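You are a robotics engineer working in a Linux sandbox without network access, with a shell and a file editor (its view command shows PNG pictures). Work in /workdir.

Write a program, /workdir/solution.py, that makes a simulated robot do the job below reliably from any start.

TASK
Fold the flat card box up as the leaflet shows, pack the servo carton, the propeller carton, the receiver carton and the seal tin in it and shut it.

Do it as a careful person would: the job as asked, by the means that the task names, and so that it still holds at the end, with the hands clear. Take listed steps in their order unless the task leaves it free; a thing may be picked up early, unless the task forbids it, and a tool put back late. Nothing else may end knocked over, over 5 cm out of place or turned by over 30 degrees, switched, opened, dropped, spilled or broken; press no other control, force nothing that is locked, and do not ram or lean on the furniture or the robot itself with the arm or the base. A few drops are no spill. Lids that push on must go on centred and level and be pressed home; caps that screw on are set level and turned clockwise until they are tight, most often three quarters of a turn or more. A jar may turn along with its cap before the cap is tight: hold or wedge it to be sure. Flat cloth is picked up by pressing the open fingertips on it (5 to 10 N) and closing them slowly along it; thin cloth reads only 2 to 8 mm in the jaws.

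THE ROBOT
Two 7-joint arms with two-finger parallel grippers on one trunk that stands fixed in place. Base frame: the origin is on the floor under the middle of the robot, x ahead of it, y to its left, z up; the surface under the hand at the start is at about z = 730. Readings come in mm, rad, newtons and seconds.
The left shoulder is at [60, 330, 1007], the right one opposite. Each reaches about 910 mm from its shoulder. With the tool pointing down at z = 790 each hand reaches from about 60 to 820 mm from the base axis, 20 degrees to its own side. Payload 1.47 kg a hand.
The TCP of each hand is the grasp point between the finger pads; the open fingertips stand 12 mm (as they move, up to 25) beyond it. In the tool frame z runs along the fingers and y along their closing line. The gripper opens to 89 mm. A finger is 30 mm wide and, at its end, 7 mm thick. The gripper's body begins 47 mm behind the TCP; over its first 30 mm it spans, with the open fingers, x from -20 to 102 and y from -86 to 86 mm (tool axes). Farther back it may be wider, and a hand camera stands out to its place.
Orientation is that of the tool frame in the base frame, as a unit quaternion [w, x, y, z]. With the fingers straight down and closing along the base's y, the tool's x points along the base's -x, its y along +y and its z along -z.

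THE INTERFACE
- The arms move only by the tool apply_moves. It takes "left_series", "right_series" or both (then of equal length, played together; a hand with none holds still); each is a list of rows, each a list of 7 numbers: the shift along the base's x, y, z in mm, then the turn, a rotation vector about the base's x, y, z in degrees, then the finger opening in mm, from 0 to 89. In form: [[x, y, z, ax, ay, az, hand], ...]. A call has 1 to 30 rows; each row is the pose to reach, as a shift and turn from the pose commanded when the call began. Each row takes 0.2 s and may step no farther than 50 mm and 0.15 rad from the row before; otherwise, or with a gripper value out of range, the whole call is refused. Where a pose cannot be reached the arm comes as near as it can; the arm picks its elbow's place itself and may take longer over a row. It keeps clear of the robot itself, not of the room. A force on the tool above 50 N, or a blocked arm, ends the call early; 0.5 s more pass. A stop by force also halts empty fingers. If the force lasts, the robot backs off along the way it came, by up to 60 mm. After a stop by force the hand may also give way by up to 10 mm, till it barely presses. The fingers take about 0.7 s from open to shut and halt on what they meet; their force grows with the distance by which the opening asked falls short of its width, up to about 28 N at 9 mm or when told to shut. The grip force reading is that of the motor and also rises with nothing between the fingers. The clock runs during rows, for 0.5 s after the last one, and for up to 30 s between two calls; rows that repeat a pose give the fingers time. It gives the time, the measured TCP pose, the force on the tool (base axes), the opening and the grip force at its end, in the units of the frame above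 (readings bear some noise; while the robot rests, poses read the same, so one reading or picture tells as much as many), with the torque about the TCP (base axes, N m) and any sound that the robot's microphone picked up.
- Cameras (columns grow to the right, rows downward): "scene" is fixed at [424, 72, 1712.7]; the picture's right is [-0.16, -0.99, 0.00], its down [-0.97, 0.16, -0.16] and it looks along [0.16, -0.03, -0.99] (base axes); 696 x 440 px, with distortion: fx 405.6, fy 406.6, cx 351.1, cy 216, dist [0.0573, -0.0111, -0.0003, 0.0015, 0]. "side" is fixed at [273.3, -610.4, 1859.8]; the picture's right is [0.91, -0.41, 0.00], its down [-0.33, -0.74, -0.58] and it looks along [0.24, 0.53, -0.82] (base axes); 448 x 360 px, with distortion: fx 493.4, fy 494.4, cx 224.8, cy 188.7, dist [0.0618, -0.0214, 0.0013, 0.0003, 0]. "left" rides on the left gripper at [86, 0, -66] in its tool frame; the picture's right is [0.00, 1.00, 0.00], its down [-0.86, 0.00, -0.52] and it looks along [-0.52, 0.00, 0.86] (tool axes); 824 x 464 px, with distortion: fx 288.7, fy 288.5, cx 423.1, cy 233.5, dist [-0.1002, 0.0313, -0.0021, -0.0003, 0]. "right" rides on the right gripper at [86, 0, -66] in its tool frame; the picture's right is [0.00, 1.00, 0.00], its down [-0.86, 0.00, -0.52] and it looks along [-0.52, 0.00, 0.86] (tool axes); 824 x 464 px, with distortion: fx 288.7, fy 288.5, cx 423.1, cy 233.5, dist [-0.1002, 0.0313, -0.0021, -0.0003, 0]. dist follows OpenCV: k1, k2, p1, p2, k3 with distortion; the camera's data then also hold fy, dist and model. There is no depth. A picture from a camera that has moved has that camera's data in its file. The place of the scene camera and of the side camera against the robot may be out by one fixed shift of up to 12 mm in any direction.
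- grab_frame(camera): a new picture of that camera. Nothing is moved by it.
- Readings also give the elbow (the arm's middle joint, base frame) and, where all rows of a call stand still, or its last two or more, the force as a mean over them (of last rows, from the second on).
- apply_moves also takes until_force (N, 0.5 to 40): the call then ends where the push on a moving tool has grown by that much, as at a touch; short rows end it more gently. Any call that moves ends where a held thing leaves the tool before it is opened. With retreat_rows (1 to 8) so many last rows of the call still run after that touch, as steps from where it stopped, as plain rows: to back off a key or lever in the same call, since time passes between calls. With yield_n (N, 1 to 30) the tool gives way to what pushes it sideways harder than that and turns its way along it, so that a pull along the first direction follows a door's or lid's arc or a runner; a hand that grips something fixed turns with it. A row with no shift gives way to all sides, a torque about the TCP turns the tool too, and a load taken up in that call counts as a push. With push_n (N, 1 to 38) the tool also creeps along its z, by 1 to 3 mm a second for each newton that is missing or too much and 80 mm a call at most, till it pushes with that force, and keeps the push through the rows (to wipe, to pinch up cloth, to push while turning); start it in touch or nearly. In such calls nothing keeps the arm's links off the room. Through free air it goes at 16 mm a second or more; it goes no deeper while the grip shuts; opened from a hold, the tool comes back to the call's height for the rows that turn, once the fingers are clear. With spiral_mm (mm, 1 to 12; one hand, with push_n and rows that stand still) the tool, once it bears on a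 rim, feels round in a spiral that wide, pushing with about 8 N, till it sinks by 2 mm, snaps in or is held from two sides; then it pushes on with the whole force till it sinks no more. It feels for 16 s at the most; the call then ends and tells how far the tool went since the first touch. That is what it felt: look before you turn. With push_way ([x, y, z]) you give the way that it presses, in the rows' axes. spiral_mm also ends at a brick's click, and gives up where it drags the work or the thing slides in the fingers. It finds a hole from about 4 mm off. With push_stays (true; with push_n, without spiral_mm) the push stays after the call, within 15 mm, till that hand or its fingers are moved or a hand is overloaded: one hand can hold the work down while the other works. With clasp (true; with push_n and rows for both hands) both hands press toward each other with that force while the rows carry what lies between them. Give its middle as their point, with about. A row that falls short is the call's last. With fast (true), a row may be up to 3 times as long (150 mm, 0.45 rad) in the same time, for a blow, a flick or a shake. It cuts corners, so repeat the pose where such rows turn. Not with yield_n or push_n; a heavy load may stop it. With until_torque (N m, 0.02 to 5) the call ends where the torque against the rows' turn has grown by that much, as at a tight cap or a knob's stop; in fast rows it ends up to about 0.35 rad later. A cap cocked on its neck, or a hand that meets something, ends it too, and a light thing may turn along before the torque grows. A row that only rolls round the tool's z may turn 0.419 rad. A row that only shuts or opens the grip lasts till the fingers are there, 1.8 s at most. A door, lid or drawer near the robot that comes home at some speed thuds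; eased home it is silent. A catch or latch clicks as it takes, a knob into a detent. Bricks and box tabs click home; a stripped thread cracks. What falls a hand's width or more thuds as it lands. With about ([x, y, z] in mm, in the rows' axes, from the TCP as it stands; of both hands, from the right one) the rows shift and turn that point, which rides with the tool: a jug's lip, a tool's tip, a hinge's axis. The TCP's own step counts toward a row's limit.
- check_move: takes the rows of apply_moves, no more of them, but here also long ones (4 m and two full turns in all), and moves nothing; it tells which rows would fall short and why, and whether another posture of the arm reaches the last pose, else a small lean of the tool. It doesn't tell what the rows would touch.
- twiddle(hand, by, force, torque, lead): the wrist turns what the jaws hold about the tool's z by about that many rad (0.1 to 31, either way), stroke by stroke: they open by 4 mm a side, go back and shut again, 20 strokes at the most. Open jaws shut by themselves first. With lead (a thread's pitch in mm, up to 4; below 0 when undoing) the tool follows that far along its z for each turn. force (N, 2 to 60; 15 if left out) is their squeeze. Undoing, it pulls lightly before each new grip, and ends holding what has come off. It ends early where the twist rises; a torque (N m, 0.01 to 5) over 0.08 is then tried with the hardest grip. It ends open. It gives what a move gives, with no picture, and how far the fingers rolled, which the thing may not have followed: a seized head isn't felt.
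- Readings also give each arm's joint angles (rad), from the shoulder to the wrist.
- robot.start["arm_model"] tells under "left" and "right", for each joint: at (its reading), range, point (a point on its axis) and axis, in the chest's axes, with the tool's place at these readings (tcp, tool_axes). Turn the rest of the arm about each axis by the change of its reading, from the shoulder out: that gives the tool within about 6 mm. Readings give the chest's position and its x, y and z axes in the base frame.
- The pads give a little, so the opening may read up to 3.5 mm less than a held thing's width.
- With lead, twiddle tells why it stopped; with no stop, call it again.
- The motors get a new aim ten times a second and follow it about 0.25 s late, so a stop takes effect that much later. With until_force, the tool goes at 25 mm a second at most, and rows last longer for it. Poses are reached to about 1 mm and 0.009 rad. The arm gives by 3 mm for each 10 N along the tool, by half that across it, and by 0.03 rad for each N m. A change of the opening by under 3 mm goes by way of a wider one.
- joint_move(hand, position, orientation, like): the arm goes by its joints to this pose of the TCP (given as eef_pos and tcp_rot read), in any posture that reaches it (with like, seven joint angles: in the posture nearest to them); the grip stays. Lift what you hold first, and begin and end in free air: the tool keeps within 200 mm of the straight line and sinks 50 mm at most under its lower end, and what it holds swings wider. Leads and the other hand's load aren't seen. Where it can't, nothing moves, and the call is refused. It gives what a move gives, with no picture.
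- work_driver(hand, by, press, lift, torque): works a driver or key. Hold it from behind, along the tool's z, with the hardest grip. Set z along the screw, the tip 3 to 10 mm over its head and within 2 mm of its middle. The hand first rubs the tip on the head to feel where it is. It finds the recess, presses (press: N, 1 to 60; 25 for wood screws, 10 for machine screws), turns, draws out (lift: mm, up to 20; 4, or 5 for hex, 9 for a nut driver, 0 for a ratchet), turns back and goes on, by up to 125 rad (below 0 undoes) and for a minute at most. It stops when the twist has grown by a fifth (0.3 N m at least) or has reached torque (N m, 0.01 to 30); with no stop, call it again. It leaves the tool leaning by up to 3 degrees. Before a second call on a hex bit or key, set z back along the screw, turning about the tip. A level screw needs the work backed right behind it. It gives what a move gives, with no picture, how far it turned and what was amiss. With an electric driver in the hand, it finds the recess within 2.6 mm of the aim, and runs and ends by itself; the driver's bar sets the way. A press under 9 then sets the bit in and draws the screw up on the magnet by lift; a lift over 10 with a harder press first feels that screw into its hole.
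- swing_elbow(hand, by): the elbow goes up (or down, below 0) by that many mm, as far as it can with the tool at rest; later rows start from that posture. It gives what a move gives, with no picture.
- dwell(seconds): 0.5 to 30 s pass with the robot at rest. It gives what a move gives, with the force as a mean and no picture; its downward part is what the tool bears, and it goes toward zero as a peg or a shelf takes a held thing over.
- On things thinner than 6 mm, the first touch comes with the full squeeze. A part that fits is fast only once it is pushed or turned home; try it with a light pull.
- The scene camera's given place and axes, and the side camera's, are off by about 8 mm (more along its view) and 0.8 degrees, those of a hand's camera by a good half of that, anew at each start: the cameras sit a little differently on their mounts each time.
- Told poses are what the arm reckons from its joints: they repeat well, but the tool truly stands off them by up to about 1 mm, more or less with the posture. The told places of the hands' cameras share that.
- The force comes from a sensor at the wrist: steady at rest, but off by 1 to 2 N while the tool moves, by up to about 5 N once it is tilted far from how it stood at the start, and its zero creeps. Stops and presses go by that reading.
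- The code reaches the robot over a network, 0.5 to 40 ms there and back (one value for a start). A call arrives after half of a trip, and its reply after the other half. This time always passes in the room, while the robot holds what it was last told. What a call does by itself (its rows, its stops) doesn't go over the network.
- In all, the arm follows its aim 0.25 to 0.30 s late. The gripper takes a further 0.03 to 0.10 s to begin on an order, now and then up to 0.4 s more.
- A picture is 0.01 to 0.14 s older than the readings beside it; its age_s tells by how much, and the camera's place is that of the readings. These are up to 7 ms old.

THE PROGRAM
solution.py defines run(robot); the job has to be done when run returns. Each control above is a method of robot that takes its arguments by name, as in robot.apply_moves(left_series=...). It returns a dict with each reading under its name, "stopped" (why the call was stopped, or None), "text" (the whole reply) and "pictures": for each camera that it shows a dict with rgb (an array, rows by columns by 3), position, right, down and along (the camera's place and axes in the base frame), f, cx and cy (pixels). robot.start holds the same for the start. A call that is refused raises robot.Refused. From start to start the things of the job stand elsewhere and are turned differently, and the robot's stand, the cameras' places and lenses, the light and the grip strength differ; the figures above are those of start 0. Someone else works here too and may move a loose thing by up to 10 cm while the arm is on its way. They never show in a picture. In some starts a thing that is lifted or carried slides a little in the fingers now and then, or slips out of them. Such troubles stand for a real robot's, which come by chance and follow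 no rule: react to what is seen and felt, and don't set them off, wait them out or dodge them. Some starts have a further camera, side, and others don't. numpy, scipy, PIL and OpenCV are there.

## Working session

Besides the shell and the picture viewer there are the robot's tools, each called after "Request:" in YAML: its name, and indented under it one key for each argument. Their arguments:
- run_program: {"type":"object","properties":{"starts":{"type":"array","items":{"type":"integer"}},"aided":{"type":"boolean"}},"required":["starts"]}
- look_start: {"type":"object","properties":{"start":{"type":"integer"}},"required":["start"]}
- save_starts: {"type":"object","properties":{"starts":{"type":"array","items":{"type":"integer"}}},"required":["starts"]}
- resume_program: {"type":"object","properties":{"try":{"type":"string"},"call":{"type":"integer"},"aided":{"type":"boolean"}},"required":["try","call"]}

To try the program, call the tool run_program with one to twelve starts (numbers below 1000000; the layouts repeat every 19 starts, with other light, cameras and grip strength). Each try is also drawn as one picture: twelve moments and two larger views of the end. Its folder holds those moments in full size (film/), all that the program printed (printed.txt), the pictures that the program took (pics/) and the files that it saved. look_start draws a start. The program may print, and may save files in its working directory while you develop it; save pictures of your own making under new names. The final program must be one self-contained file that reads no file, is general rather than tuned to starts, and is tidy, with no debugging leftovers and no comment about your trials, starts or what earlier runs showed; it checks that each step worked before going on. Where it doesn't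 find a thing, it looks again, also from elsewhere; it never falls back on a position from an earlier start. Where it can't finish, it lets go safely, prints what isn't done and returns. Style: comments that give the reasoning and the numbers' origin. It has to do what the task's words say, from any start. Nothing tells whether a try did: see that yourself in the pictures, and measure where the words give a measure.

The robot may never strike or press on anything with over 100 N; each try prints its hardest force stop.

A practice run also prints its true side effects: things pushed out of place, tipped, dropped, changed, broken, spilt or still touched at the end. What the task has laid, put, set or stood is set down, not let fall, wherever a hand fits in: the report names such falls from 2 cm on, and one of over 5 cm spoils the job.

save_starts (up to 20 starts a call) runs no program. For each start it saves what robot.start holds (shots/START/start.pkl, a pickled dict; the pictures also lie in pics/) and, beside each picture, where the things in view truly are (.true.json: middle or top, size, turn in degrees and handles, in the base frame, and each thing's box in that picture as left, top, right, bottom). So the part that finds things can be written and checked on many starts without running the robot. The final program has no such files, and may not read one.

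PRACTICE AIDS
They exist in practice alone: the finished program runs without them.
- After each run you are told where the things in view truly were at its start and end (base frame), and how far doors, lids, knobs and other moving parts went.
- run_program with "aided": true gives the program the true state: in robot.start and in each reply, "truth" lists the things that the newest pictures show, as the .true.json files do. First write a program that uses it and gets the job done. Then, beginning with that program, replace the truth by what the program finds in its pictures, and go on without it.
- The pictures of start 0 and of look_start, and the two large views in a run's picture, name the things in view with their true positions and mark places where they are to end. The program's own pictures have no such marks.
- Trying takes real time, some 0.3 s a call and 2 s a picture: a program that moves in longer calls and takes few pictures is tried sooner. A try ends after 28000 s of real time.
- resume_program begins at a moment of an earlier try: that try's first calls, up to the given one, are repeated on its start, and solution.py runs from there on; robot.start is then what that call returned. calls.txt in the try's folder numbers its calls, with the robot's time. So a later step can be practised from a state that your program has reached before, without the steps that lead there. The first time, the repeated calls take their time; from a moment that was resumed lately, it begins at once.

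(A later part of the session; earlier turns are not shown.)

```bash
cd /workdir && sed -n 1,330p src/p4_job.py
```

```text
# ---------------------------------------------------------------- the job

LOOK_HEIGHT = 200.0   # of the fingertips: over all of the box in any shape, and it fills the picture
GOOD_FIT = 0.75       # share of an outline that must lie on an edge in the pictures
TRIES = 4
Grasp = namedtuple('Grasp', 'cost item axes width opening lift packs')


class Job:
    def __init__(self, robot):
        self.robot, self.arms = robot, Arms(robot)
        self.mounts, self.whites = {}, {}
        self.box = self.free_table = self.places = self.busy = None
        self.items = {}

    # ------------------------------------------------------------ looking

    def at(self, point, axes, opening=0.0, touch=(0, 0, 0)):
        """tip_pose in the box frame."""
        return tip_pose(self.box.to_base(point), self.box.axes @ axes, opening, touch)

    def tip(self, hand, touch=(0, 0, 0)):
        """Where that spot of the fingers is now, in the box frame."""
        pose = self.arms.measured(hand)
        return self.box.to_own(pose.position + pose.axes @ vec(touch[0], touch[1], tip_length(self.arms.aim[hand].opening)))

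    def view(self, camera):
        picture = self.robot.grab_frame(camera=camera)['pictures'][camera]
        return View(picture, self.mounts.get(camera), self.whites.get(camera))

    def lookout(self, hand, x=0.0, camera=90, y=150):
        """Beside the box, camera outermost, so that each hand sees the far wall against the table."""
        x, y, _ = self.box.to_base((x, SIGN[hand] * y, 0))
        return tip_pose(vec(min(x, 560), y, TABLE + LOOK_HEIGHT), hand_axes(SIGN[hand] * camera), OPEN)

    def look(self, shapes=({},), x=0.0):
        """Finds the box's place and angles; shapes lists what the last step may have left."""
        for shift, camera in ((0, 90), (60, 60), (-40, 30)):
            self.arms.travel({hand: self.lookout(hand, x + shift, camera) for hand in SIGN}, LOOK_HEIGHT)
            views = [self.view(hand) for hand in SIGN]
            box = self.box
            for search in (False, True):
                if search:   # it is not where it was: someone or something has moved it
                    box = locate_box(views, best_shape(views, box, shapes), box.place[2] + steps(-60, 60, 4))
                for reaches in ((12, 8, 5), (5, 3, 3)):
                    box, quality = fit_box(views, best_shape(views, box, shapes), reaches)
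                if quality > GOOD_FIT:
                    moved = np.linalg.norm(box.place[:2] - self.box.place[:2])
                    self.box = box
                    if moved < 40 or not search:
                        return
                    break
        if quality <= GOOD_FIT:
            raise Failed('the box is not to be seen in any shape that it should have')

    def check_place(self, hand):
        """A look with one hand's camera, as it stands, just before the box is touched."""
        box, quality = fit_box([self.view(hand)], self.box, (10, 6, 3, 3))
        if quality < 0.6 or np.linalg.norm(box.place[:2] - self.box.place[:2]) > 15:
            raise Failed('the box has moved')
        self.box.place = box.place

    def survey(self):
        """Finds the blank, calibrates the hand cameras on it, and finds the table's edge."""
        pictures = self.robot.start['pictures']
        views = [View(pictures[camera]) for camera in (LEFT, RIGHT, 'scene')]
        self.box = locate_box(views, Box((450, 100, 0)), range(-180, 180, 5))
        for hand in sorted(SIGN, key=lambda h: -SIGN[h] * (self.lookout(h).position - self.arms.aim[h].position)[1]):
            self.arms.elbow_up(hand, shifted(self.lookout(hand, y=190), 40 * UP))
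        for _ in range(TRIES):
            views, hands = [], []
            for x, camera, y, rise in ((0, 90, 190, 40), (60, 0, 130, 30), (30, 90, 150, -20)):
                self.arms.travel({hand: shifted(self.lookout(hand, x, camera, y), rise * UP) for hand in SIGN})
                views += [self.view(hand) for hand in SIGN]
                hands += list(SIGN)
            box = locate_box(views, self.box, range(-180, 180, 4))
            self.box, mounts, quality = calibrate(views, hands, box)
            if quality > GOOD_FIT:
                self.mounts = mounts
                self.whites = {hand: np.median([v.white for v, h in zip(views, hands) if h == hand], 0) for hand in SIGN}
                break
        else:
            raise Failed('the flat box is not to be found')
        self.plan_places(self.find_items(KINDS))

    def find_items(self, names):
        """The things lie to the right of the box. Looks there with the camera turned that
        way, then from other places till all are found. Returns the first view."""
        first, missing = None, list(names)
        beside = self.box.place[1] - 220
        for x, y, camera in ((520, beside, 90), (420, beside - 60, 150), (560, beside - 100, 0),
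                             (520, beside - 150, 90), (480, beside + 60, -80)):
            self.arms.travel({RIGHT: tip_pose(vec(x, y, TABLE + 250), hand_axes(camera), OPEN)}, LOOK_HEIGHT)
            view = self.view(RIGHT)
            first = first or view
            for name in list(missing):
                item = find_item(view, name)
                if item:
                    self.items[name] = item
                    missing.remove(name)
            if not missing:
                return first
        raise Failed('not found: ' + ', '.join(missing))

    def plan_places(self, view):
        """Chooses where the box is folded, creased and shut, so that both arms reach all of it."""
        self.free_table = bare_table(view)
        x, y = COARSE.xy[:, 0, 0], COARSE.xy[0, :, 1]
        strip = (y < self.box.place[1] - 200) & (y > self.box.place[1] - 330)
        rows = np.convolve(self.free_table[:, strip].mean(1) > 0.3, np.ones(7), 'valid') == 7
        edge = x[np.argmax(rows)]
        self.free_table[x < edge] = False
        # The front hook needs the inner wall, 179 mm ahead, on the table. The flap's hook,
        # 330 mm behind, needs the box as near as it can stand.
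        tray_x, lid_x = max(430, edge + 195), max(370, edge + 65)
        # To the left stand other things, so the box takes no more room there than it had. The
        # right hand has to reach the right back ear, and, leaning, past the right wing's hinge.
        leftmost = np.vstack(self.box.pieces())[:, 1].max()
        y = min(self.box.place[1], leftmost - 137,
                SHOULDER[RIGHT][1] + np.sqrt(REACH ** 2 - (tray_x + 117 - SHOULDER[RIGHT][0]) ** 2) + 84,
                SHOULDER[RIGHT][1] + np.sqrt((REACH + 20) ** 2 - (lid_x + 200 - SHOULDER[RIGHT][0]) ** 2) + 50)
        # For shutting, the right hand works under the left arm unless the box is near the middle.
        self.places = {'tray': vec(tray_x, y, 0), 'lid': vec(lid_x, y, 0), 'shut': vec(max(425, edge + 110), min(y, 110), 0)}
        self.edge = edge

    # ------------------------------------------------------------ moving the small things

    def obstacles(self, but):
        """Points on the top edges of the other things and on all edges of the box."""
        loops = [item.pieces()[0][len(item.outline()):] for name, item in self.items.items() if name != but]
        loops += [piece[len(piece) // 2:] for piece in self.box.pieces()]
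        return np.vstack([np.linspace(a, b, 2 + int(np.linalg.norm(b - a) / 6))
                          for loop in loops for a, b in zip(loop, np.roll(loop, -1, 0))])

    def grasp_pose(self, grasp, item, opening, rise=0.0):
        """The TCP's height does not change as the fingers shut, though the tips' does."""
        tips = item.to_base((0, 0, item.level + grasp.lift + rise))
        return tip_pose(tips, item.axes @ grasp.axes, grasp.width)._replace(opening=opening)

    def plan_grasp(self, item):
        """The best way to take it: fingers clear of its neighbours, the hand upright if that
        reaches, and across its width, since only so can it be packed."""
        obstacles, kind = self.obstacles(item.name), item.kind
        obstacles = obstacles[obstacles[:, 2] > TABLE + 4]
        ahead = bearing(RIGHT, item.place)
        grasps = []
        for camera in range(0, 360, 15 if item.round else 90):
            askew = abs(wrap(camera + item.place[2] - ahead))
            width = kind.length if camera % 180 else kind.width
            toward = camera + 180 * (askew < 90)
            lean = next((a for a in range(0, 51, 5) if REACH > np.linalg.norm(
                item.place[:2] - SHOULDER[RIGHT] + HAND_LENGTH * cos_sin(a)[1] * heading(toward + item.place[2])[:2])), None)
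            if askew > 155 or lean is None or (lean and askew > 90):
                continue
            for spare in (22, 15, 9):
                # The tips stay 6 mm over the table, the lower corner of leaning ones 4.5 mm.
                grasp = Grasp(0, item, hand_axes(camera, lean, toward), width, width + spare,
                              max(6, 4.5 + PAD_HALF * cos_sin(lean)[1]), lean == 0 and width == kind.width)
                clear = min(hand_clearance(self.grasp_pose(grasp, item, grasp.opening, rise), obstacles)
                            for rise in (0, 25, 50)) if len(obstacles) else 99
                cost = 12 * max(0, 8 - clear) + 30 * (not grasp.packs) + lean + askew / 20 - spare / 3
                grasps.append(grasp._replace(cost=cost + 200 * (clear < 1)))
        if not grasps:
            raise Failed(f'the {item.name} is out of reach')
        return min(grasps, key=lambda g: g.cost)

    def pick(self, name, height):
        """Takes a thing after a close look, and returns the grasp. It may have been moved
        since it was seen, so the look is repeated till it lies where the hand is aimed."""
        for _ in range(TRIES):
            item = self.items[name]
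            grasp = self.plan_grasp(item)
            self.arms.travel({RIGHT: self.grasp_pose(grasp, item, grasp.opening, 45)}, height)
            view, height = self.view(RIGHT), 60
            seen, quality = fit_item(view, item)
            if quality < 0.6:
                seen = find_item(view, name)
            if seen is None:
                self.find_items([name])
                height = LOOK_HEIGHT
                continue
            self.items[name] = seen
            if item.round:
                seen.place[2] = item.place[2]
            if np.linalg.norm(seen.place[:2] - item.place[:2]) < 8 and abs(seen.place[2] - item.place[2]) < 10:
                break
        else:
            raise Failed(f'the {name} does not lie still')
        self.arms.go(RIGHT, *(self.grasp_pose(grasp, seen, grasp.opening, rise) for rise in (30, 0)), step=12, hold=1)
        self.arms.grip(RIGHT, 0)
        if abs(self.arms.width(RIGHT) - grasp.width + 1) > 3.5:
            self.arms.grip(RIGHT, grasp.opening)
            raise Failed(f'the fingers did not shut on the {name}')
        return grasp._replace(item=seen)

    def carry(self, grasp, *poses, step=30):
        self.arms.go(RIGHT, *poses, step=step, hold=1, carrying=True)
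        if self.arms.width(RIGHT) < grasp.width - 5:
            raise Failed(f'the {grasp.item.name} slipped out')

    def put(self, grasp, goal):
        """From above the goal: down till it touches, let go, and up."""
        self.carry(grasp, self.grasp_pose(grasp, goal, 0, 7), step=15)
        self.arms.go(RIGHT, self.grasp_pose(grasp, goal, 0, -4), step=3, until_force=2, carrying=True)
        self.arms.grip(RIGHT, grasp.width + 7)
        self.arms.go(RIGHT, self.grasp_pose(grasp, goal, grasp.width + 7, 70), step=15)
        self.items[goal.name] = goal

    def park(self, grasp):
        """Sets the held thing on the nearest bare spot that is out of the way and in easy reach."""
        item = grasp.item
        others = FINE.draw([i.pieces()[0] for name, i in self.items.items() if name != item.name])
        others = cv2.resize(others, COARSE.shape[::-1], interpolation=cv2.INTER_NEAREST)
        room = cv2.distanceTransform((self.free_table & ~self.busy).astype(np.uint8), cv2.DIST_C, 3) * COARSE.cell
        fingers = cv2.dilate(others, np.ones((19, 27), np.uint8)) == 0   # 36 mm along x, 52 mm along y
        good = fingers & (np.linalg.norm(COARSE.xy - SHOULDER[RIGHT], axis=-1) < REACH - 15) & (room > 20)
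        if not good.any():
            raise Failed(f'there is no room to set the {item.name} aside')
        cost = np.linalg.norm(COARSE.xy - item.place[:2], axis=-1) + 25 * np.maximum(0, 40 - room)
        xy = COARSE.xy[np.unravel_index(np.argmin(np.where(good, cost, np.inf)), COARSE.shape)]
        camera = np.degrees(np.arctan2(grasp.axes[1, 0], grasp.axes[0, 0]))
        goal = Item(item.name, (*xy, -camera))
        start, end = (self.grasp_pose(grasp, i, 0, 30) for i in (item, goal))
        self.carry(grasp, start, start, *self.arms.swing(RIGHT, start, end))
        self.put(grasp, goal)

    def make_room(self):
        """Sets aside what lies where the box and the fingers will go."""
        working = [Box(self.places[key]).to_base(prism(rectangle(-250, 335, -150, 150), 0, 0)) for key in ('tray', 'lid')]
        swept = [p for place in np.linspace(self.box.place, self.places['tray'], 12) for p in Box(place).pieces()]
        swept.append(self.box.to_base(prism(rectangle(-15, 15, -172, -130), 0, 0)))   # the fingers at the first side
        self.busy = (COARSE.draw([np.vstack(working)]) | cv2.dilate(COARSE.draw(swept), disc(3))) > 0
        for _ in range(3 * len(KINDS)):
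            grasps = [self.plan_grasp(item) for item in self.items.values() if (COARSE.draw(item.pieces()) & self.busy).any()]
            if not grasps:
                return
            name = min(grasps, key=lambda g: g.cost).item.name
            try:
                self.park(self.pick(name, 70))
            except Failed as trouble:
                self.recover(trouble)
                self.find_items(KINDS)
        raise Failed('things lie in the way of the box')

    # ------------------------------------------------------------ steps that are checked

    def recover(self, trouble):
        """Lets go, and takes the hands up out of the way."""
        print('Trying again:', trouble)
        for hand in SIGN:
            self.withdraw(hand)

    def withdraw(self, hand):
        self.arms.sync(hand)
        pose = self.arms.aim[hand]
        if pose.opening == 0 and self.arms.width(hand) > 2:
            self.arms.grip(hand, self.arms.width(hand) + 12)
            pose = self.arms.aim[hand]
        if pose.position[2] < TABLE + 120:
            self.arms.go(hand, shifted(pose, -80 * pose.axes[:, 2]), step=15)

    def until(self, what, done, action, shapes=({},), x=0.0):
        """Does the action and looks, till the look shows that it is done."""
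        for attempt in range(TRIES):
            if done():
                return
            try:
                action(attempt)
            except Failed as trouble:
                self.recover(trouble)
            self.look(shapes, x)
        if not done():
            raise Failed(what)

    def pin(self, hand, xy, camera, lean, opening=70):
        """Presses the box on the table with the open fingertips' corners. The hand leans away
        from the work, and keeps pressing while the other one moves."""
        axes = hand_axes(camera, lean)

        def pose(depth):
            return self.at(vec(*xy, 3) + depth * axes[:, 2], axes, opening, (PAD_HALF, 0, 0))

        self.arms.travel({hand: pose(-70)}, LOOK_HEIGHT - 20)
        self.check_place(OTHER[hand])
        self.arms.go(hand, pose(-5), step=20, hold=1)
        self.arms.go(hand, pose(7), step=3, hold=2)
        self.arms.go(hand, self.arms.aim[hand], hold=2, push_n=25, push_stays=True, push_way=[0, 0, -1])
        self.check_place(OTHER[hand])

    def release(self, worker):
        """The working hand goes up first, so that the box is pinned as long as it is near."""
        pose = self.arms.aim[worker]
        self.arms.go(worker, shifted(pose, UP * max(0, TABLE + 110 - pose.position[2])))
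        self.withdraw(OTHER[worker])

    def move_box(self, hand, goal):
        """Pinches that hand's side wall, lays the tray flat if it is tipped, and slides it to the goal."""
        def done():
            off = np.abs(self.box.place - goal)
            return off[0] < 8 and off[1] < 8 and off[2] < 4 and self.box.angles['tray'] < 5

        def action(_):
            tipped = self.box.angles['tray']

            def pose(place, angle, opening, rise=0.0):
                box, (c, s) = Box(place), cos_sin(angle)
                axes = hand_axes(0, angle - tipped / 2)
                # The tips go half way down the wall, which is above the packed things.
                point = vec(HALF_LENGTH - 80 * c + 26 * s, SIGN[hand] * HALF_WIDTH, HALF_CARD + 80 * s + 26 * c)
                return tip_pose(box.to_base(point - rise * axes[:, 2]), box.axes @ axes, 3)._replace(opening=opening)

            self.arms.travel({hand: pose(self.box.place, tipped, 40, 55), OTHER[hand]: self.lookout(OTHER[hand], y=220)}, LOOK_HEIGHT)
            self.check_place(OTHER[hand])
            place = self.box.place
            self.arms.go(hand, pose(place, tipped, 40, 40), pose(place, tipped, 40), step=15)
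            self.arms.grip(hand, 0)
            if not 0.5 < self.arms.width(hand) < 6:
                raise Failed('the fingers did not shut on the wall')
            self.box = Box(goal, {**self.box.angles, 'tray': 0, 'back wall': self.box.angles['back wall'] + tipped})
            self.arms.go(hand, *(pose(place, a, 0, 1.5) for a in steps(tipped, 0, 4)),
                         *(pose(p, 0, 0, 1.5) for p in np.linspace(place, goal, 10)), pose(goal, 0, 0), step=10, hold=1)
            self.arms.grip(hand, 28)
            self.arms.go(hand, pose(goal, 0, 28, 60), step=15)

        self.until('the box cannot be moved', done, action)

    # ------------------------------------------------------------ creases

    def feel_table(self, hand, pose):
        """The tips' height when they just touch the table; pose(z) is a spot clear of the card."""
```

```bash
cd /workdir && sed -n 330,800p src/p4_job.py
```

```text
        """The tips' height when they just touch the table; pose(z) is a spot clear of the card."""
        self.arms.travel({hand: pose(8)}, LOOK_HEIGHT - 20)
        if not self.arms.go(hand, pose(-4), step=2, until_force=3):
            raise Failed('the table was not felt')
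        height = self.tip(hand)[2]
        if height > 2.2:
            raise Failed('the fingers came down on something')
        self.arms.go(hand, pose(height + 0.1))
        return height + 0.1

    def crease(self, hand, name, length, along, hook_camera, push_camera, over):
        """Folds a panel that lies on the table, with the shut fingers, to the angle over.

        Nothing fits under flat card. So the fingers press against its edge and rise, and
        friction takes the edge along. It springs back, but stays open enough for the
        fingers to get under it, and from there they push it over."""
        panel = PANELS[name]
        out = heading(panel.heading)
        hinge = vec(*panel.hinge, 0) + along
        narrow = (-PAD_HALF * round(cos_sin(hook_camera - panel.heading)[0]), 0, 0)
        contact = length - 11   # where the fingers bear on the panel, from its hinge
        table = 0.0

        def hook(distance, height):
            return self.at(hinge + distance * out + height * UP, hand_axes(hook_camera), 0, narrow)

        def push(angle):
            c, s = cos_sin(angle)
            camera = np.interp(angle, [55, 90], [hook_camera, push_camera])
            if angle <= 90:   # the edge runs up the fingers' side
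                distance = length * c + HALF_CARD + finger_reach(*cos_sin(camera - panel.heading))
                height, lean = min(length * s - 10, contact), 0
            elif (push_camera - panel.heading) % 180 == 0:   # a pad's corner bears on the panel
                distance, height, lean = contact * c + HALF_CARD * s + PAD_HALF, contact * s + HALF_CARD * (1 - c), 0
            else:   # a pad's round end does, once the bar behind it is clear
                distance = contact * c + (HALF_CARD + PAD_END) * s + PAD_END + np.interp(angle, [90, 125], [FINGER - PAD, 0])
                height = contact * s + HALF_CARD - (HALF_CARD + PAD_END) * c - PAD_END
                lean = np.interp(angle, [90, 130], [0, 10])
            return self.at(hinge + distance * out + (table + height) * UP, hand_axes(camera, lean, panel.heading))

        angle = self.box.angles[name]
        if angle < 45:
            table = self.feel_table(hand, lambda z: hook(length + 8, z))
            if angle < 8:
                self.arms.go(hand, hook(length - 4, table), step=2, hold=2)
                hinge = hinge + ((self.tip(hand, narrow) - hinge) @ out + 0.3 - length) * out
                # The arm's give turns 8.5 mm of overlap into about 11 N on the edge.
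                arc = [(length - 8.5) * vec(*cos_sin(a)) for a in steps(0, 45, 3)]
                self.arms.go(hand, hook(length - 8.5, table), step=2, hold=1)
                self.arms.go(hand, *(hook(d, table + z) for d, z in arc), hold=1)
                self.arms.go(hand, hook(length + 10, 35), step=8)
                self.arms.go(hand, hook(length + 10, table + 1), step=8)
            self.arms.go(hand, hook(length, table + 1), hook(length - 3, table + 2), step=6, hold=1)
            self.arms.go(hand, *(hook(length * cos_sin(a)[0] - 3, length * cos_sin(a)[1] - 8) for a in steps(15, 55, 5)))
            angle = 60
        else:
            angle = min(angle - 10, 85)
            clear = self.box.axes @ out * 10
            self.arms.travel({hand: shifted(push(angle), clear + 50 * UP)}, LOOK_HEIGHT - 20)
            self.arms.go(hand, shifted(push(angle), clear), step=15)
        self.arms.go(hand, *(push(a) for a in steps(angle, over, 8)), step=10, hold=2)
        self.arms.wait(25)   # the crease goes on setting while it is held
        self.arms.go(hand, *(push(a) for a in steps(over, 90, 10)), shifted(push(90), self.box.axes @ out * 22), hold=1)

    def fold(self, name, least, over, worker, pinning, *crease, x=0.0):
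        """Creases a panel, farther each time, till it stands at the least angle by itself."""
        def action(attempt):
            self.pin(OTHER[worker], *pinning)
            self.crease(worker, name, *crease, min(over + 6 * attempt * (self.box.angles[name] > 45), 168))
            self.release(worker)

        self.until(f'the {name} is not folded', lambda: self.box.angles[name] >= least, action,
                   [{name: angle} for angle in range(0, 126, 5)], x)

    def fold_sides(self):
        # A crease keeps about 0.6 of the angle that it was bent to. The sides should stay
        # just short of square, or the inner wall and the wings would land on them.
        for hand in (RIGHT, LEFT):
            sign = SIGN[hand]
            self.fold(hand + ' side', 78, 150, hand, ((0, -58 * sign), -90 * sign, 15), 48.4, 0, 90 * sign, 90 * sign)
            if hand == RIGHT:   # now there is a wall to take it by
                self.move_box(RIGHT, self.places['tray'])

    def sweep_ear(self, hand, end, over):
        """The shut fingers go round the ear's upright hinge, outside it, and press it past square."""
        sign = SIGN[hand]
        side = turn((1, 0, 0), sign * (self.box.angles[hand + ' side'] - 90))

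        def pose(angle, spare=0.0, height=13.0):
            c, s = cos_sin(angle)
            point = vec(end * 73.3, 0, height) + 36 * vec(end * c, -sign * s, 0)
            point += (HALF_CARD + finger_reach(s, c) + spare) * vec(end * s, sign * c, 0)
            return self.at(vec(0, sign * HALF_WIDTH, HALF_CARD) + side @ point, side @ hand_axes(0))

        start = max(0, self.box.angles[hand + (' back ear' if end > 0 else ' front ear')] - 10)
        self.arms.travel({hand: pose(start, 9, 75)}, 75)
        self.arms.go(hand, pose(start, 9), step=20)
        self.arms.go(hand, *(pose(a) for a in steps(start, over, 10)), hold=2)
        self.arms.wait(6)
        self.arms.go(hand, *(pose(a) for a in steps(over, 70, 10)), pose(70, 5), pose(70, 5, 75))

    def fold_ears(self):
        for hand, sign in SIGN.items():
            ears = {hand + ' back ear': 1, hand + ' front ear': -1}

            def action(attempt):
                self.pin(OTHER[hand], (0, -58 * sign), -90 * sign, 15)
                for name, end in ears.items():
                    if self.box.angles[name] < 70:
                        self.sweep_ear(hand, end, 152 + 4 * attempt)
                self.release(hand)

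            angles = (0, 20, 40, 55, 70, 85, 100)
            self.until(f'the {hand} ears are not folded in', lambda: min(self.box.angles[e] for e in ears) >= 70, action,
                       [dict(zip(ears, (a, b))) for a in angles for b in angles])

    # ------------------------------------------------------------ the front wall

    @staticmethod
    def on_inner_wall(wall, top, inner, along, off=HALF_CARD):
        """(x, z) of a point this far along the inner wall and off its middle plane, outward."""
        point = vec(-HALF_LENGTH, HALF_CARD)
        for angle, length in ((wall, WALL), (wall + top, WALL_TOP), (wall + top + inner, along)):
            c, s = cos_sin(angle)
            point = point + length * vec(-c, s)
        return point - off * vec(s, c)

    def curl_front(self):
        """Front wall, wall top and inner wall share a bend and so spring back flat from a
        small one; the edge must not be let go. One finger lifts a tab by friction, then the
        hand rolls so that the other finger's tip is well under the edge and takes over."""
        opening, apart = 45, 45 + PAD

        def pose(x, z, second=False, roll=0.0, yaw=0.0):
            # The first finger meets the middle of the left tab, the second the edge between the tabs.
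            return self.at((x, 40 - apart * second, z), turn(UP, yaw) @ hand_axes(0, roll, -90), opening,
                           (PAD_HALF, apart * (second - 0.5), 0))

        table = self.feel_table(RIGHT, lambda z: pose(-187, z))
        self.arms.go(RIGHT, pose(-175, table), step=2, hold=2)
        error = self.tip(RIGHT, (PAD_HALF, 0, 0))[0] - 0.3 + 179
        # The three creases bend by 1 : 0.9 : 0.85, as their distances from the edge do.
        arc = [self.on_inner_wall(a, 0.9 * a, 0.85 * a, INNER_WALL + TAB) + vec(error + 5.5, table) for a in range(9)]
        self.arms.go(RIGHT, pose(*arc[0]), step=2, hold=1)
        self.arms.go(RIGHT, *(pose(*point) for point in arc[1:]), hold=2)
        self.arms.go(RIGHT, *(pose(*arc[-1], roll=roll) for roll in steps(3, 15, 3)), hold=1)
        self.arms.go(RIGHT, *(pose(*arc[-1], roll=15, yaw=yaw) for yaw in steps(2, 8, 2)), hold=1)
        arc = [self.on_inner_wall(a, 0.8 * a, 0.7 * a, INNER_WALL) + vec(error + 4, -14) for a in steps(12, 48, 6)]
        self.arms.go(RIGHT, *(pose(*point, True, 15, 8) for point in arc), step=4, hold=2)
        self.arms.go(RIGHT, pose(-200, 75, True, 15), step=10)

    def roll_front(self):
        """One finger pushes the inner wall up, over and down inside, while the other comes
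        to lie outside the front wall, so that the two end up pinching the double wall."""
        def pose(wall, bend, tilt, opening=None):
            x, z = self.on_inner_wall(wall, bend / 2, bend / 2, 36, HALF_CARD + PAD_END)
            opening = opening or (x + 81.3) / cos_sin(tilt)[0] - PAD
            return self.at((x, 0, z), hand_axes(-90, tilt, 180), opening, (0, -opening / 2 - PAD_END, PAD_END))

        start = self.at((-195, 0, 30), hand_axes(-90, 20, 180), 45, (0, -22.5 - PAD_END, PAD_END))
        self.arms.travel({RIGHT: start}, 100)
        self.arms.go(RIGHT, *(pose(*shape, 20, 45) for shape in ((25, 16), (45, 25), (70, 38), (90, 50), (90, 70), (90, 90))), step=6, hold=2)
        self.arms.go(RIGHT, *(pose(90, 90 + a, np.interp(a, [0, 30, 60, 90], [20, 12, 5, 0])) for a in steps(10, 90, 10)), step=3, hold=2)
        self.arms.grip(RIGHT, 0)
        # The tabs drag on the floor before they reach their slots; a small lift frees them.
        for _ in range(6):
            if self.arms.width(RIGHT) < 10.5:
                break
            self.arms.go(RIGHT, shifted(self.arms.aim[RIGHT], UP), hold=2)
        self.arms.grip(RIGHT, 14)
        self.arms.grip(RIGHT, 25)

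    def seat_tabs(self):
        """Presses on the wall top, which drives the tabs into their slots."""
        def pose(z):
            return self.at((-73, 0, z), hand_axes(-90))

        self.arms.travel({RIGHT: pose(60)}, 65)
        self.arms.go(RIGHT, pose(45), step=2, hold=3)
        self.arms.go(RIGHT, pose(60), step=5)

    def fold_front(self):
        def done():
            return self.box.angles['front wall'] > 85 and 'click' in self.arms.heard

        def action(_):
            self.pin(LEFT, (45, 0), 0, 15)
            if self.box.angles['front wall'] < 85:
                if self.box.angles['front wall'] < 12:
                    self.curl_front()
                self.roll_front()
            self.seat_tabs()
            self.release(RIGHT)

        self.arms.heard = ''
        shapes = [{'front wall': wall, 'wall top': top, 'inner wall': inner}
                  for wall in range(0, 76, 15) for top in range(0, 91, 30) for inner in (0, 30, 60)]
        square = {name: 90 for name in PANELS if 'side' in name or 'front' in name or name in ('wall top', 'inner wall')}
        self.until('the front wall is not locked', done, action, shapes + [square])

    # ------------------------------------------------------------ the lid

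    def fold_back(self):
        """The back wall is too short to hook with the lid on it. Instead the lid is pinned
        and the tray is tipped up on end about the same crease."""
        def pose(angle, overlap):
            c, s = cos_sin(angle)
            radius = 2 * HALF_LENGTH + HALF_CARD + PAD_END - overlap
            return self.at((HALF_LENGTH - radius * c + 35 * s, -45, HALF_CARD + radius * s + 35 * c),
                           hand_axes(-90, 10 * c, 180), 0, (0, -PAD_END, PAD_END))

        def action(_):
            self.pin(LEFT, (205, 58), 90, 20)
            start = self.box.angles['tray']
            self.arms.travel({RIGHT: pose(start, -15)}, LOOK_HEIGHT - 20)
            self.arms.go(RIGHT, pose(start, 3), step=3, hold=1)
            self.arms.go(RIGHT, *(pose(a, np.interp(a, [0, 30], [3, 5])) for a in steps(start, 90, 3)), hold=2)
            self.arms.wait(20)
            self.arms.go(RIGHT, *(pose(a, 3) for a in steps(85, 35, 5)), pose(35, -25), hold=1)
            self.release(RIGHT)

        self.move_box(LEFT, self.places['lid'])
        self.until('the back wall is not creased', lambda: self.box.angles['tray'] > 28, action,
                   [{'tray': angle} for angle in range(0, 71, 4)], 100)

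    def fold_lid(self):
        # The wings must stand square or more, or they land on the sides. The camera is inward
        # for the hook, clear of whatever stands beside the box, and then turns out of the way.
        self.fold('right wing', 88, 162, RIGHT, ((205, 58), 90, 20), 39.5, vec(200, 0, 0), 90, 0, x=130)
        self.fold('left wing', 88, 162, LEFT, ((170, -50), -90, 25, 60), 39.5, vec(195, 0, 0), -90, 0, x=130)
        # The flap must stay short of square: its rubbing on the front wall keeps the lid shut.
        self.fold('flap', 55, 130, LEFT, ((170, -50), -90, 25, 60), 39.8, vec(0, 35, 0), 0, 0, x=130)
        self.move_box(LEFT, self.box.place)

    # ------------------------------------------------------------ packing and shutting

    def packed(self):
        """The things that lie flat on the box's floor, seen from right over it."""
        self.arms.travel({RIGHT: self.at((0, 26, 150), hand_axes(-90), OPEN)}, 150)
        view, names = self.view(RIGHT), []
        for name, kind in KINDS.items():
            item, quality = fit_item(view, Item(name, (*self.box.to_base((*kind.slot, 0))[:2], self.box.place[2]), 3))
            if quality > 0.6:
                self.items[name] = item
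                names.append(name)
        return names

    def pack_one(self, name):
        grasp = self.pick(name, 100)
        if not grasp.packs:
            self.park(grasp)
            return False
        camera = np.degrees(np.arctan2(grasp.axes[1, 0], grasp.axes[0, 0]))

        def goal(x, y):
            return Item(name, (*self.box.to_base((x, y, 0))[:2], self.box.place[2] - camera), 3)

        # It is carried low, round the raised lid, and lifted over the wall only beside the box.
        x, y = KINDS[name].slot
        start = self.grasp_pose(grasp, grasp.item, 0, 28)
        beside = self.grasp_pose(grasp, goal(x, -175), 0, 25)
        self.carry(grasp, start, start, *self.arms.swing(RIGHT, start, beside))
        self.check_place(LEFT)
        self.carry(grasp, *(self.grasp_pose(grasp, goal(x, across), 0, 58) for across in (-150, -150, y)))
        self.put(grasp, goal(x, y))
        return True

    def pack(self):
        self.arms.travel({LEFT: self.lookout(LEFT, y=240)})
        done = []
        for _ in range(TRIES):
            todo = [name for name in KINDS if name not in done]
            if not todo:
                return
            self.find_items(todo)
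            try:
                for _ in range(3 * len(todo)):
                    name = min(todo, key=lambda n: self.plan_grasp(self.items[n]).cost)
                    if self.pack_one(name):
                        todo.remove(name)
                    if not todo:
                        break
            except Failed as trouble:
                self.recover(trouble)
                self.look()
                self.arms.travel({LEFT: self.lookout(LEFT, y=240)})
            done = self.packed()
        if len(done) < len(KINDS):
            raise Failed('not packed: ' + ', '.join(name for name in KINDS if name not in done))

    def shut_lid(self, _):
        """The left hand pushes the lid up and over while the right keeps the box from sliding.
        Then the right tucks the flap in behind the front wall, and presses the lid home."""
        far_corner, near_corner = (-PAD_HALF, 0, 0), (PAD_HALF, 0, 0)

        def on_lid(back, lid, along, off=0.0):
            c, s = cos_sin(back + lid)
            return vec(HALF_LENGTH, HALF_CARD) + WALL * vec(*cos_sin(back)) + along * vec(c, s) + (HALF_CARD + off) * vec(s, -c)

        def left(back, lid, along=110.0, off=0.0):
            x, z = on_lid(back, lid, along, off)
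            if back + lid < 90:   # till it is upright the lid's end runs up the fingers' side
                x, z = on_lid(back, lid, LID_LENGTH, -HALF_CARD) + vec(HALF_CARD + off, -30)
            return self.at((x, 0, z), hand_axes(0), 0, far_corner)

        def right(x, z, touch=far_corner):
            return self.at((x, 0, z), hand_axes(180, 20), 0, touch)

        def on_flap(lid, flap):
            c, s = cos_sin(90 + lid + flap)
            x, z = on_lid(90, lid, LID_LENGTH, -HALF_CARD) + 30 * vec(c, s) + HALF_CARD * vec(s, -c)
            return right(x, max(z, 59))   # 59 keeps the tips over the front wall

        back = self.box.angles['back wall']
        self.arms.travel({RIGHT: self.at((-110, -150, LOOK_HEIGHT), hand_axes(180))})
        self.arms.travel({RIGHT: right(-100, 35)}, 110)
        self.check_place(LEFT)
        self.arms.travel({LEFT: left(back, 0, off=30)}, LOOK_HEIGHT)
        self.arms.go(RIGHT, right(-79, 35), step=8, hold=1)
        self.arms.go(LEFT, *(left(*shape) for shape in ((back, 0), (60, 2), (80, 6), (90, 15), (90, 30), (90, 45))),
                     left(90, 50, 85), left(90, 55, 55), step=8, hold=1)
        self.arms.go(RIGHT, right(-110, 35), right(-110, 105), hold=1)
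        self.arms.go(LEFT, left(90, 63, 55), step=4, hold=1)
        self.arms.go(RIGHT, *(on_flap(63, a) for a in steps(40, 105, 5)), step=8, hold=1)
        lids = (68, 72, 76, 80)
        self.arms.move({LEFT: [left(90, a, 55) for a in lids], RIGHT: [on_flap(a, min(105, 182 - a)) for a in lids]}, step=2, hold=1)
        self.arms.go(RIGHT, right(-90, 62), right(-110, 100), step=10)
        self.arms.go(LEFT, *(left(90, a, 55) for a in (84, 87, 90)), step=1.5, hold=1)
        self.arms.go(RIGHT, right(-60, 100, near_corner), right(-60, 62, near_corner), hold=1)
        self.arms.go(RIGHT, right(-60, 49, near_corner), step=2, hold=2)
        self.arms.go(LEFT, left(90, 90, 55, 80), step=10)
        self.arms.wait(10)
        self.arms.go(RIGHT, right(-60, 60, near_corner), step=3)
        self.arms.go(RIGHT, right(-60, 120, near_corner), self.at((-110, -150, LOOK_HEIGHT), hand_axes(180)))

    def shut(self):
        self.move_box(LEFT, self.places['shut'])
        shapes = [{'back wall': back, 'lid': lid} for back in (45, 60, 75, 89) for lid in (0, 15, 30, 45, 60, 70, 80, 85, 90)]
        self.until('the lid is not shut', lambda: self.box.angles['back wall'] + self.box.angles['lid'] > 174, self.shut_lid, shapes)


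STEPS = ((Job.survey, 'finding the things'), (Job.make_room, 'making room'),
         (Job.fold_sides, 'folding the sides'), (Job.fold_ears, 'folding the ears'), (Job.fold_front, 'folding the front wall'),
         (Job.fold_back, 'folding the back wall'), (Job.fold_lid, 'folding the wings and the flap'),
         (Job.pack, 'packing'), (Job.shut, 'shutting the lid'))


def run(robot):
    job = Job(robot)
    for number, (step, _) in enumerate(STEPS):
        try:
            step(job)
        except (Failed, robot.Refused) as trouble:
            print(f'Stopped: {trouble}. Not done:', ', '.join(text for _, text in STEPS[number:]))
            for hand in SIGN:
                try:
                    job.withdraw(hand)
                except (Failed, robot.Refused):
                    print(f'The {hand} hand could not be taken clear.')
            return
    print('The box is folded, packed and shut.')
```

```bash
cd /workdir && cat lg.py off.py mont.py lay.py && python3 lay.py | head -40 && ls runs | tail -8 && ls runs/035_start15 runs/035_start10
```

```text
import sys,glob,re
# lg.py run [first section] [last section] [-s summary]
a=[x for x in sys.argv[1:] if x!='-s']; summ='-s' in sys.argv
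for d in sorted(glob.glob('/workdir/runs/%s*'%a[0])):
    lo=int(a[1]) if len(a)>1 else 0; hi=int(a[2]) if len(a)>2 else (lo if len(a)>1 else 99); sec=0
    print('#####',d[14:])
    for l in open(d+'/log.txt'):
        if l.startswith('===='): sec=int(l.split()[1])
        if not lo<=sec<=hi or re.match(r'  File|    [a-z]|\s+[~^]|Traceback|<run_path|\s*$',l): continue
        if summ and (l.startswith('   #') and not re.search('SHORT|HEARD|passed its|blocked',l) or l.startswith(('check_place','pick '))): continue
        print(re.sub(r' +',' ',l.rstrip()).replace('[ ','[').replace(' ]',']')[:230])
import sys,time,pickle,glob,json
from PIL import Image
exec(''.join(open('/workdir/src/'+f).read() for f in ('p1_geom.py','p2_see.py','p3_arm.py','p4_job.py')))
np.set_printoptions(precision=2,suppress=True,linewidth=200,legacy='1.25')
def load(f):
    p=json.load(open(f.replace('.png','.json'))); p['rgb']=np.array(Image.open(f).convert('RGB')); return p
def state(run,k=1): return pickle.load(open(glob.glob(f'/workdir/runs/{run}*')[0]+f'/state{k}.pkl','rb'))
def vw(f,st=None):
    h='left' if 'left' in f else 'right' if 'right' in f else 'scene'
    return View(load(f),st['mounts'].get(h) if st else None,st['whites'].get(h) if st else None)
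def overlay(v,thing,colour=CARD_COLOUR,s=1):
    im=np.clip(v.rgb*190,0,255).astype(np.uint8); im=cv2.resize(im,None,fx=s,fy=s,interpolation=cv2.INTER_CUBIC)
    P=[v.project(p) for p in thing.pieces()]
    e,w,n,d=find_edges(v,colour,P,3); pts=(np.vstack(P)[e]*w[...,None]).sum(1)
    for p,dd in zip(pts,d): cv2.circle(im,tuple(np.round((p+.5)*s-.5).astype(int)),1,(0,255,0) if abs(dd)<2 else (255,0,0),-1)
    return im[::-1,::-1]
def save(ims,cols,f='/tmp/m1.png'):
    h=max(i.shape[0] for i in ims); w=max(i.shape[1] for i in ims)
    W=np.zeros((h*((len(ims)+cols-1)//cols),w*cols,3),np.uint8)
    for j,i in enumerate(ims): W[j//cols*h:j//cols*h+i.shape[0],j%cols*w:j%cols*w+i.shape[1]]=i
    Image.fromarray(W).save(f)
import sys
from PIL import Image, ImageDraw
# usage: mont.py out cols scale [rot] files...
out=sys.argv[1]; cols=int(sys.argv[2]); sc=float(sys.argv[3]); fs=sys.argv[4:]
ims=[]
for f in fs:
    i=Image.open(f).convert('RGB')
    if ('left' in f or 'right' in f) and 'pics/0' in f or ('_left.png' in f or '_right.png' in f): i=i.rotate(180)
    i=i.resize((int(i.width*sc),int(i.height*sc)),Image.LANCZOS)
    ImageDraw.Draw(i).text((3,3),f.split('/')[-1],fill=(255,0,0))
    ims.append(i)
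w=max(i.width for i in ims); h=max(i.height for i in ims)
W=Image.new('RGB',(w*cols,h*((len(ims)+cols-1)//cols)))
for j,i in enumerate(ims): W.paste(i,((j%cols)*w,(j//cols)*h))
W.save(out)
import json,pickle,numpy as np
def layout(s):
    T={}
    for c in ['scene','right','left','side']:
        try: d=json.load(open(f'shots/{s}/pics/000_{c}.true.json'))
        except: continue
        for t in d['things']: T[t['name']]=t
    return T
if __name__=='__main__':
  for s in range(19):
    T=layout(s); b=T['flat card box']; c=np.array(b['centre']); psi=b['yaw']+90; a=np.radians(psi)
    R=np.array([[np.cos(a),-np.sin(a),0],[np.sin(a),np.cos(a),0],[0,0,1]])
    o='%2d c=%s psi=%4.0f '%(s,c.astype(int),psi)
    for x in (-190,-75,0,200,320):
        p=c+R@[x,0,0]; o+='| %d,%d '%(np.hypot(p[0]-60,p[1]-330),np.hypot(p[0]-60,p[1]+330))
    o+=' items '+' '.join('(%d,%d)'%tuple((R.T@(np.array(T[n]['centre'])-c))[:2]) for n in ('servo carton','propeller carton','receiver carton','seal tin') if n in T)
    print(o)
 0 c=[508 117 731] psi=   5 | 345,502 | 433,577 | 496,632 | 676,796 | 788,901  items (-63,-276) (78,-233) (270,-176) (152,-211)
 1 c=[379 185 731] psi=  25 | 268,458 | 306,544 | 350,605 | 503,780 | 609,890  items (-30,-192) (206,-271) (-53,-294) (61,-315)
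 2 c=[426  51 731] psi= -25 | 277,500 | 387,509 | 460,528 | 656,622 | 775,700  items (55,-316) (126,-174) (195,-175) (325,-109)
 3 c=[399  28 731] psi=  -9 | 311,416 | 392,454 | 454,493 | 631,628 | 743,723  items (24,-252) (67,-175) (185,-196) (336,-125)
 4 c=[508 176 731] psi= -15 | 284,614 | 398,645 | 473,675 | 673,785 | 793,867  items (-21,-310) (-66,-225) (-144,-175) (158,-183)
 5 c=[424 156 731] psi=  15 | 287,472 | 349,550 | 403,607 | 570,774 | 679,881  items (-218,-266) (-72,-202) (124,-194) (70,-267)
 6 c=[447 163 731] psi=  -6 | 246,549 | 350,590 | 421,626 | 615,752 | 733,841  items (-118,-336) (-72,-187) (61,-331) (145,-279)
 7 c=[498  75 731] psi= -13 | 330,514 | 435,557 | 506,596 | 700,728 | 817,820  items (-44,-350) (-30,-204) (28,-184) (191,-233)
 8 c=[403 139 731] psi= -16 | 211,545 | 320,559 | 392,581 | 589,676 | 707,753  items (13,-259) (102,-267) (-78,-193) (245,-194)
 9 c=[506  58 731] psi= -26 | 333,545 | 447,566 | 522,591 | 721,694 | 841,774  items (97,-321) (118,-221) (-25,-306) (303,-170)
10 c=[430  57 731] psi=  28 | 414,359 | 432,464 | 459,535 | 575,728 | 663,845  items (-193,-231) (-237,-123) (8,-265) (-125,-317)
11 c=[343 236 731] psi=   0 | 132,573 | 228,603 | 298,632 | 492,744 | 610,827  items (-78,-189) (89,-238) (195,-219) (281,-232)
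12 c=[389 165 731] psi=  -8 | 197,540 | 297,565 | 368,594 | 561,704 | 679,787  items (-57,-330) (22,-193) (65,-283) (209,-229)
13 c=[354 197 731] psi=  -6 | 154,556 | 252,578 | 322,603 | 516,706 | 634,786  items (-11,-307) (228,-201) (108,-266) (308,-114)
14 c=[382 152 731] psi=  -8 | 202,525 | 299,551 | 367,579 | 559,690 | 676,774  items (-38,-197) (81,-247) (160,-204) (364,-210)
15 c=[497 269 731] psi= -17 | 255,702 | 367,720 | 441,741 | 639,828 | 758,898  items (-133,-199) (-8,-310) (268,-202) (61,-225)
16 c=[471  90 731] psi=   9 | 350,449 | 420,529 | 475,587 | 643,757 | 751,865  items (-101,-186) (81,-286) (158,-169) (36,-192)
17 c=[565 140 731] psi=  13 | 395,533 | 478,626 | 539,689 | 714,868 | 825,980  items (-218,-28) (184,-232) (-192,-241) (25,-196)
18 c=[362 238 731] psi=   4 | 154,566 | 247,606 | 315,643 | 507,768 | 625,856  items (-105,-247) (18,-239) (270,-236) (138,-256)
030_start0
031_start0
032_start0
033_start0
034_start10
034_start15
035_start10
035_start15
runs/035_start10:
calls.txt
film
film.png
log.txt
pics
printed.txt
solution.py
state1.pkl
state2.pkl
state3.pkl
state4.pkl
state5.pkl
state6.pkl
state7.pkl
state8.pkl

runs/035_start15:
calls.txt
film
film.png
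log.txt
pics
printed.txt
solution.py
state1.pkl
state2.pkl
state3.pkl
state4.pkl
```

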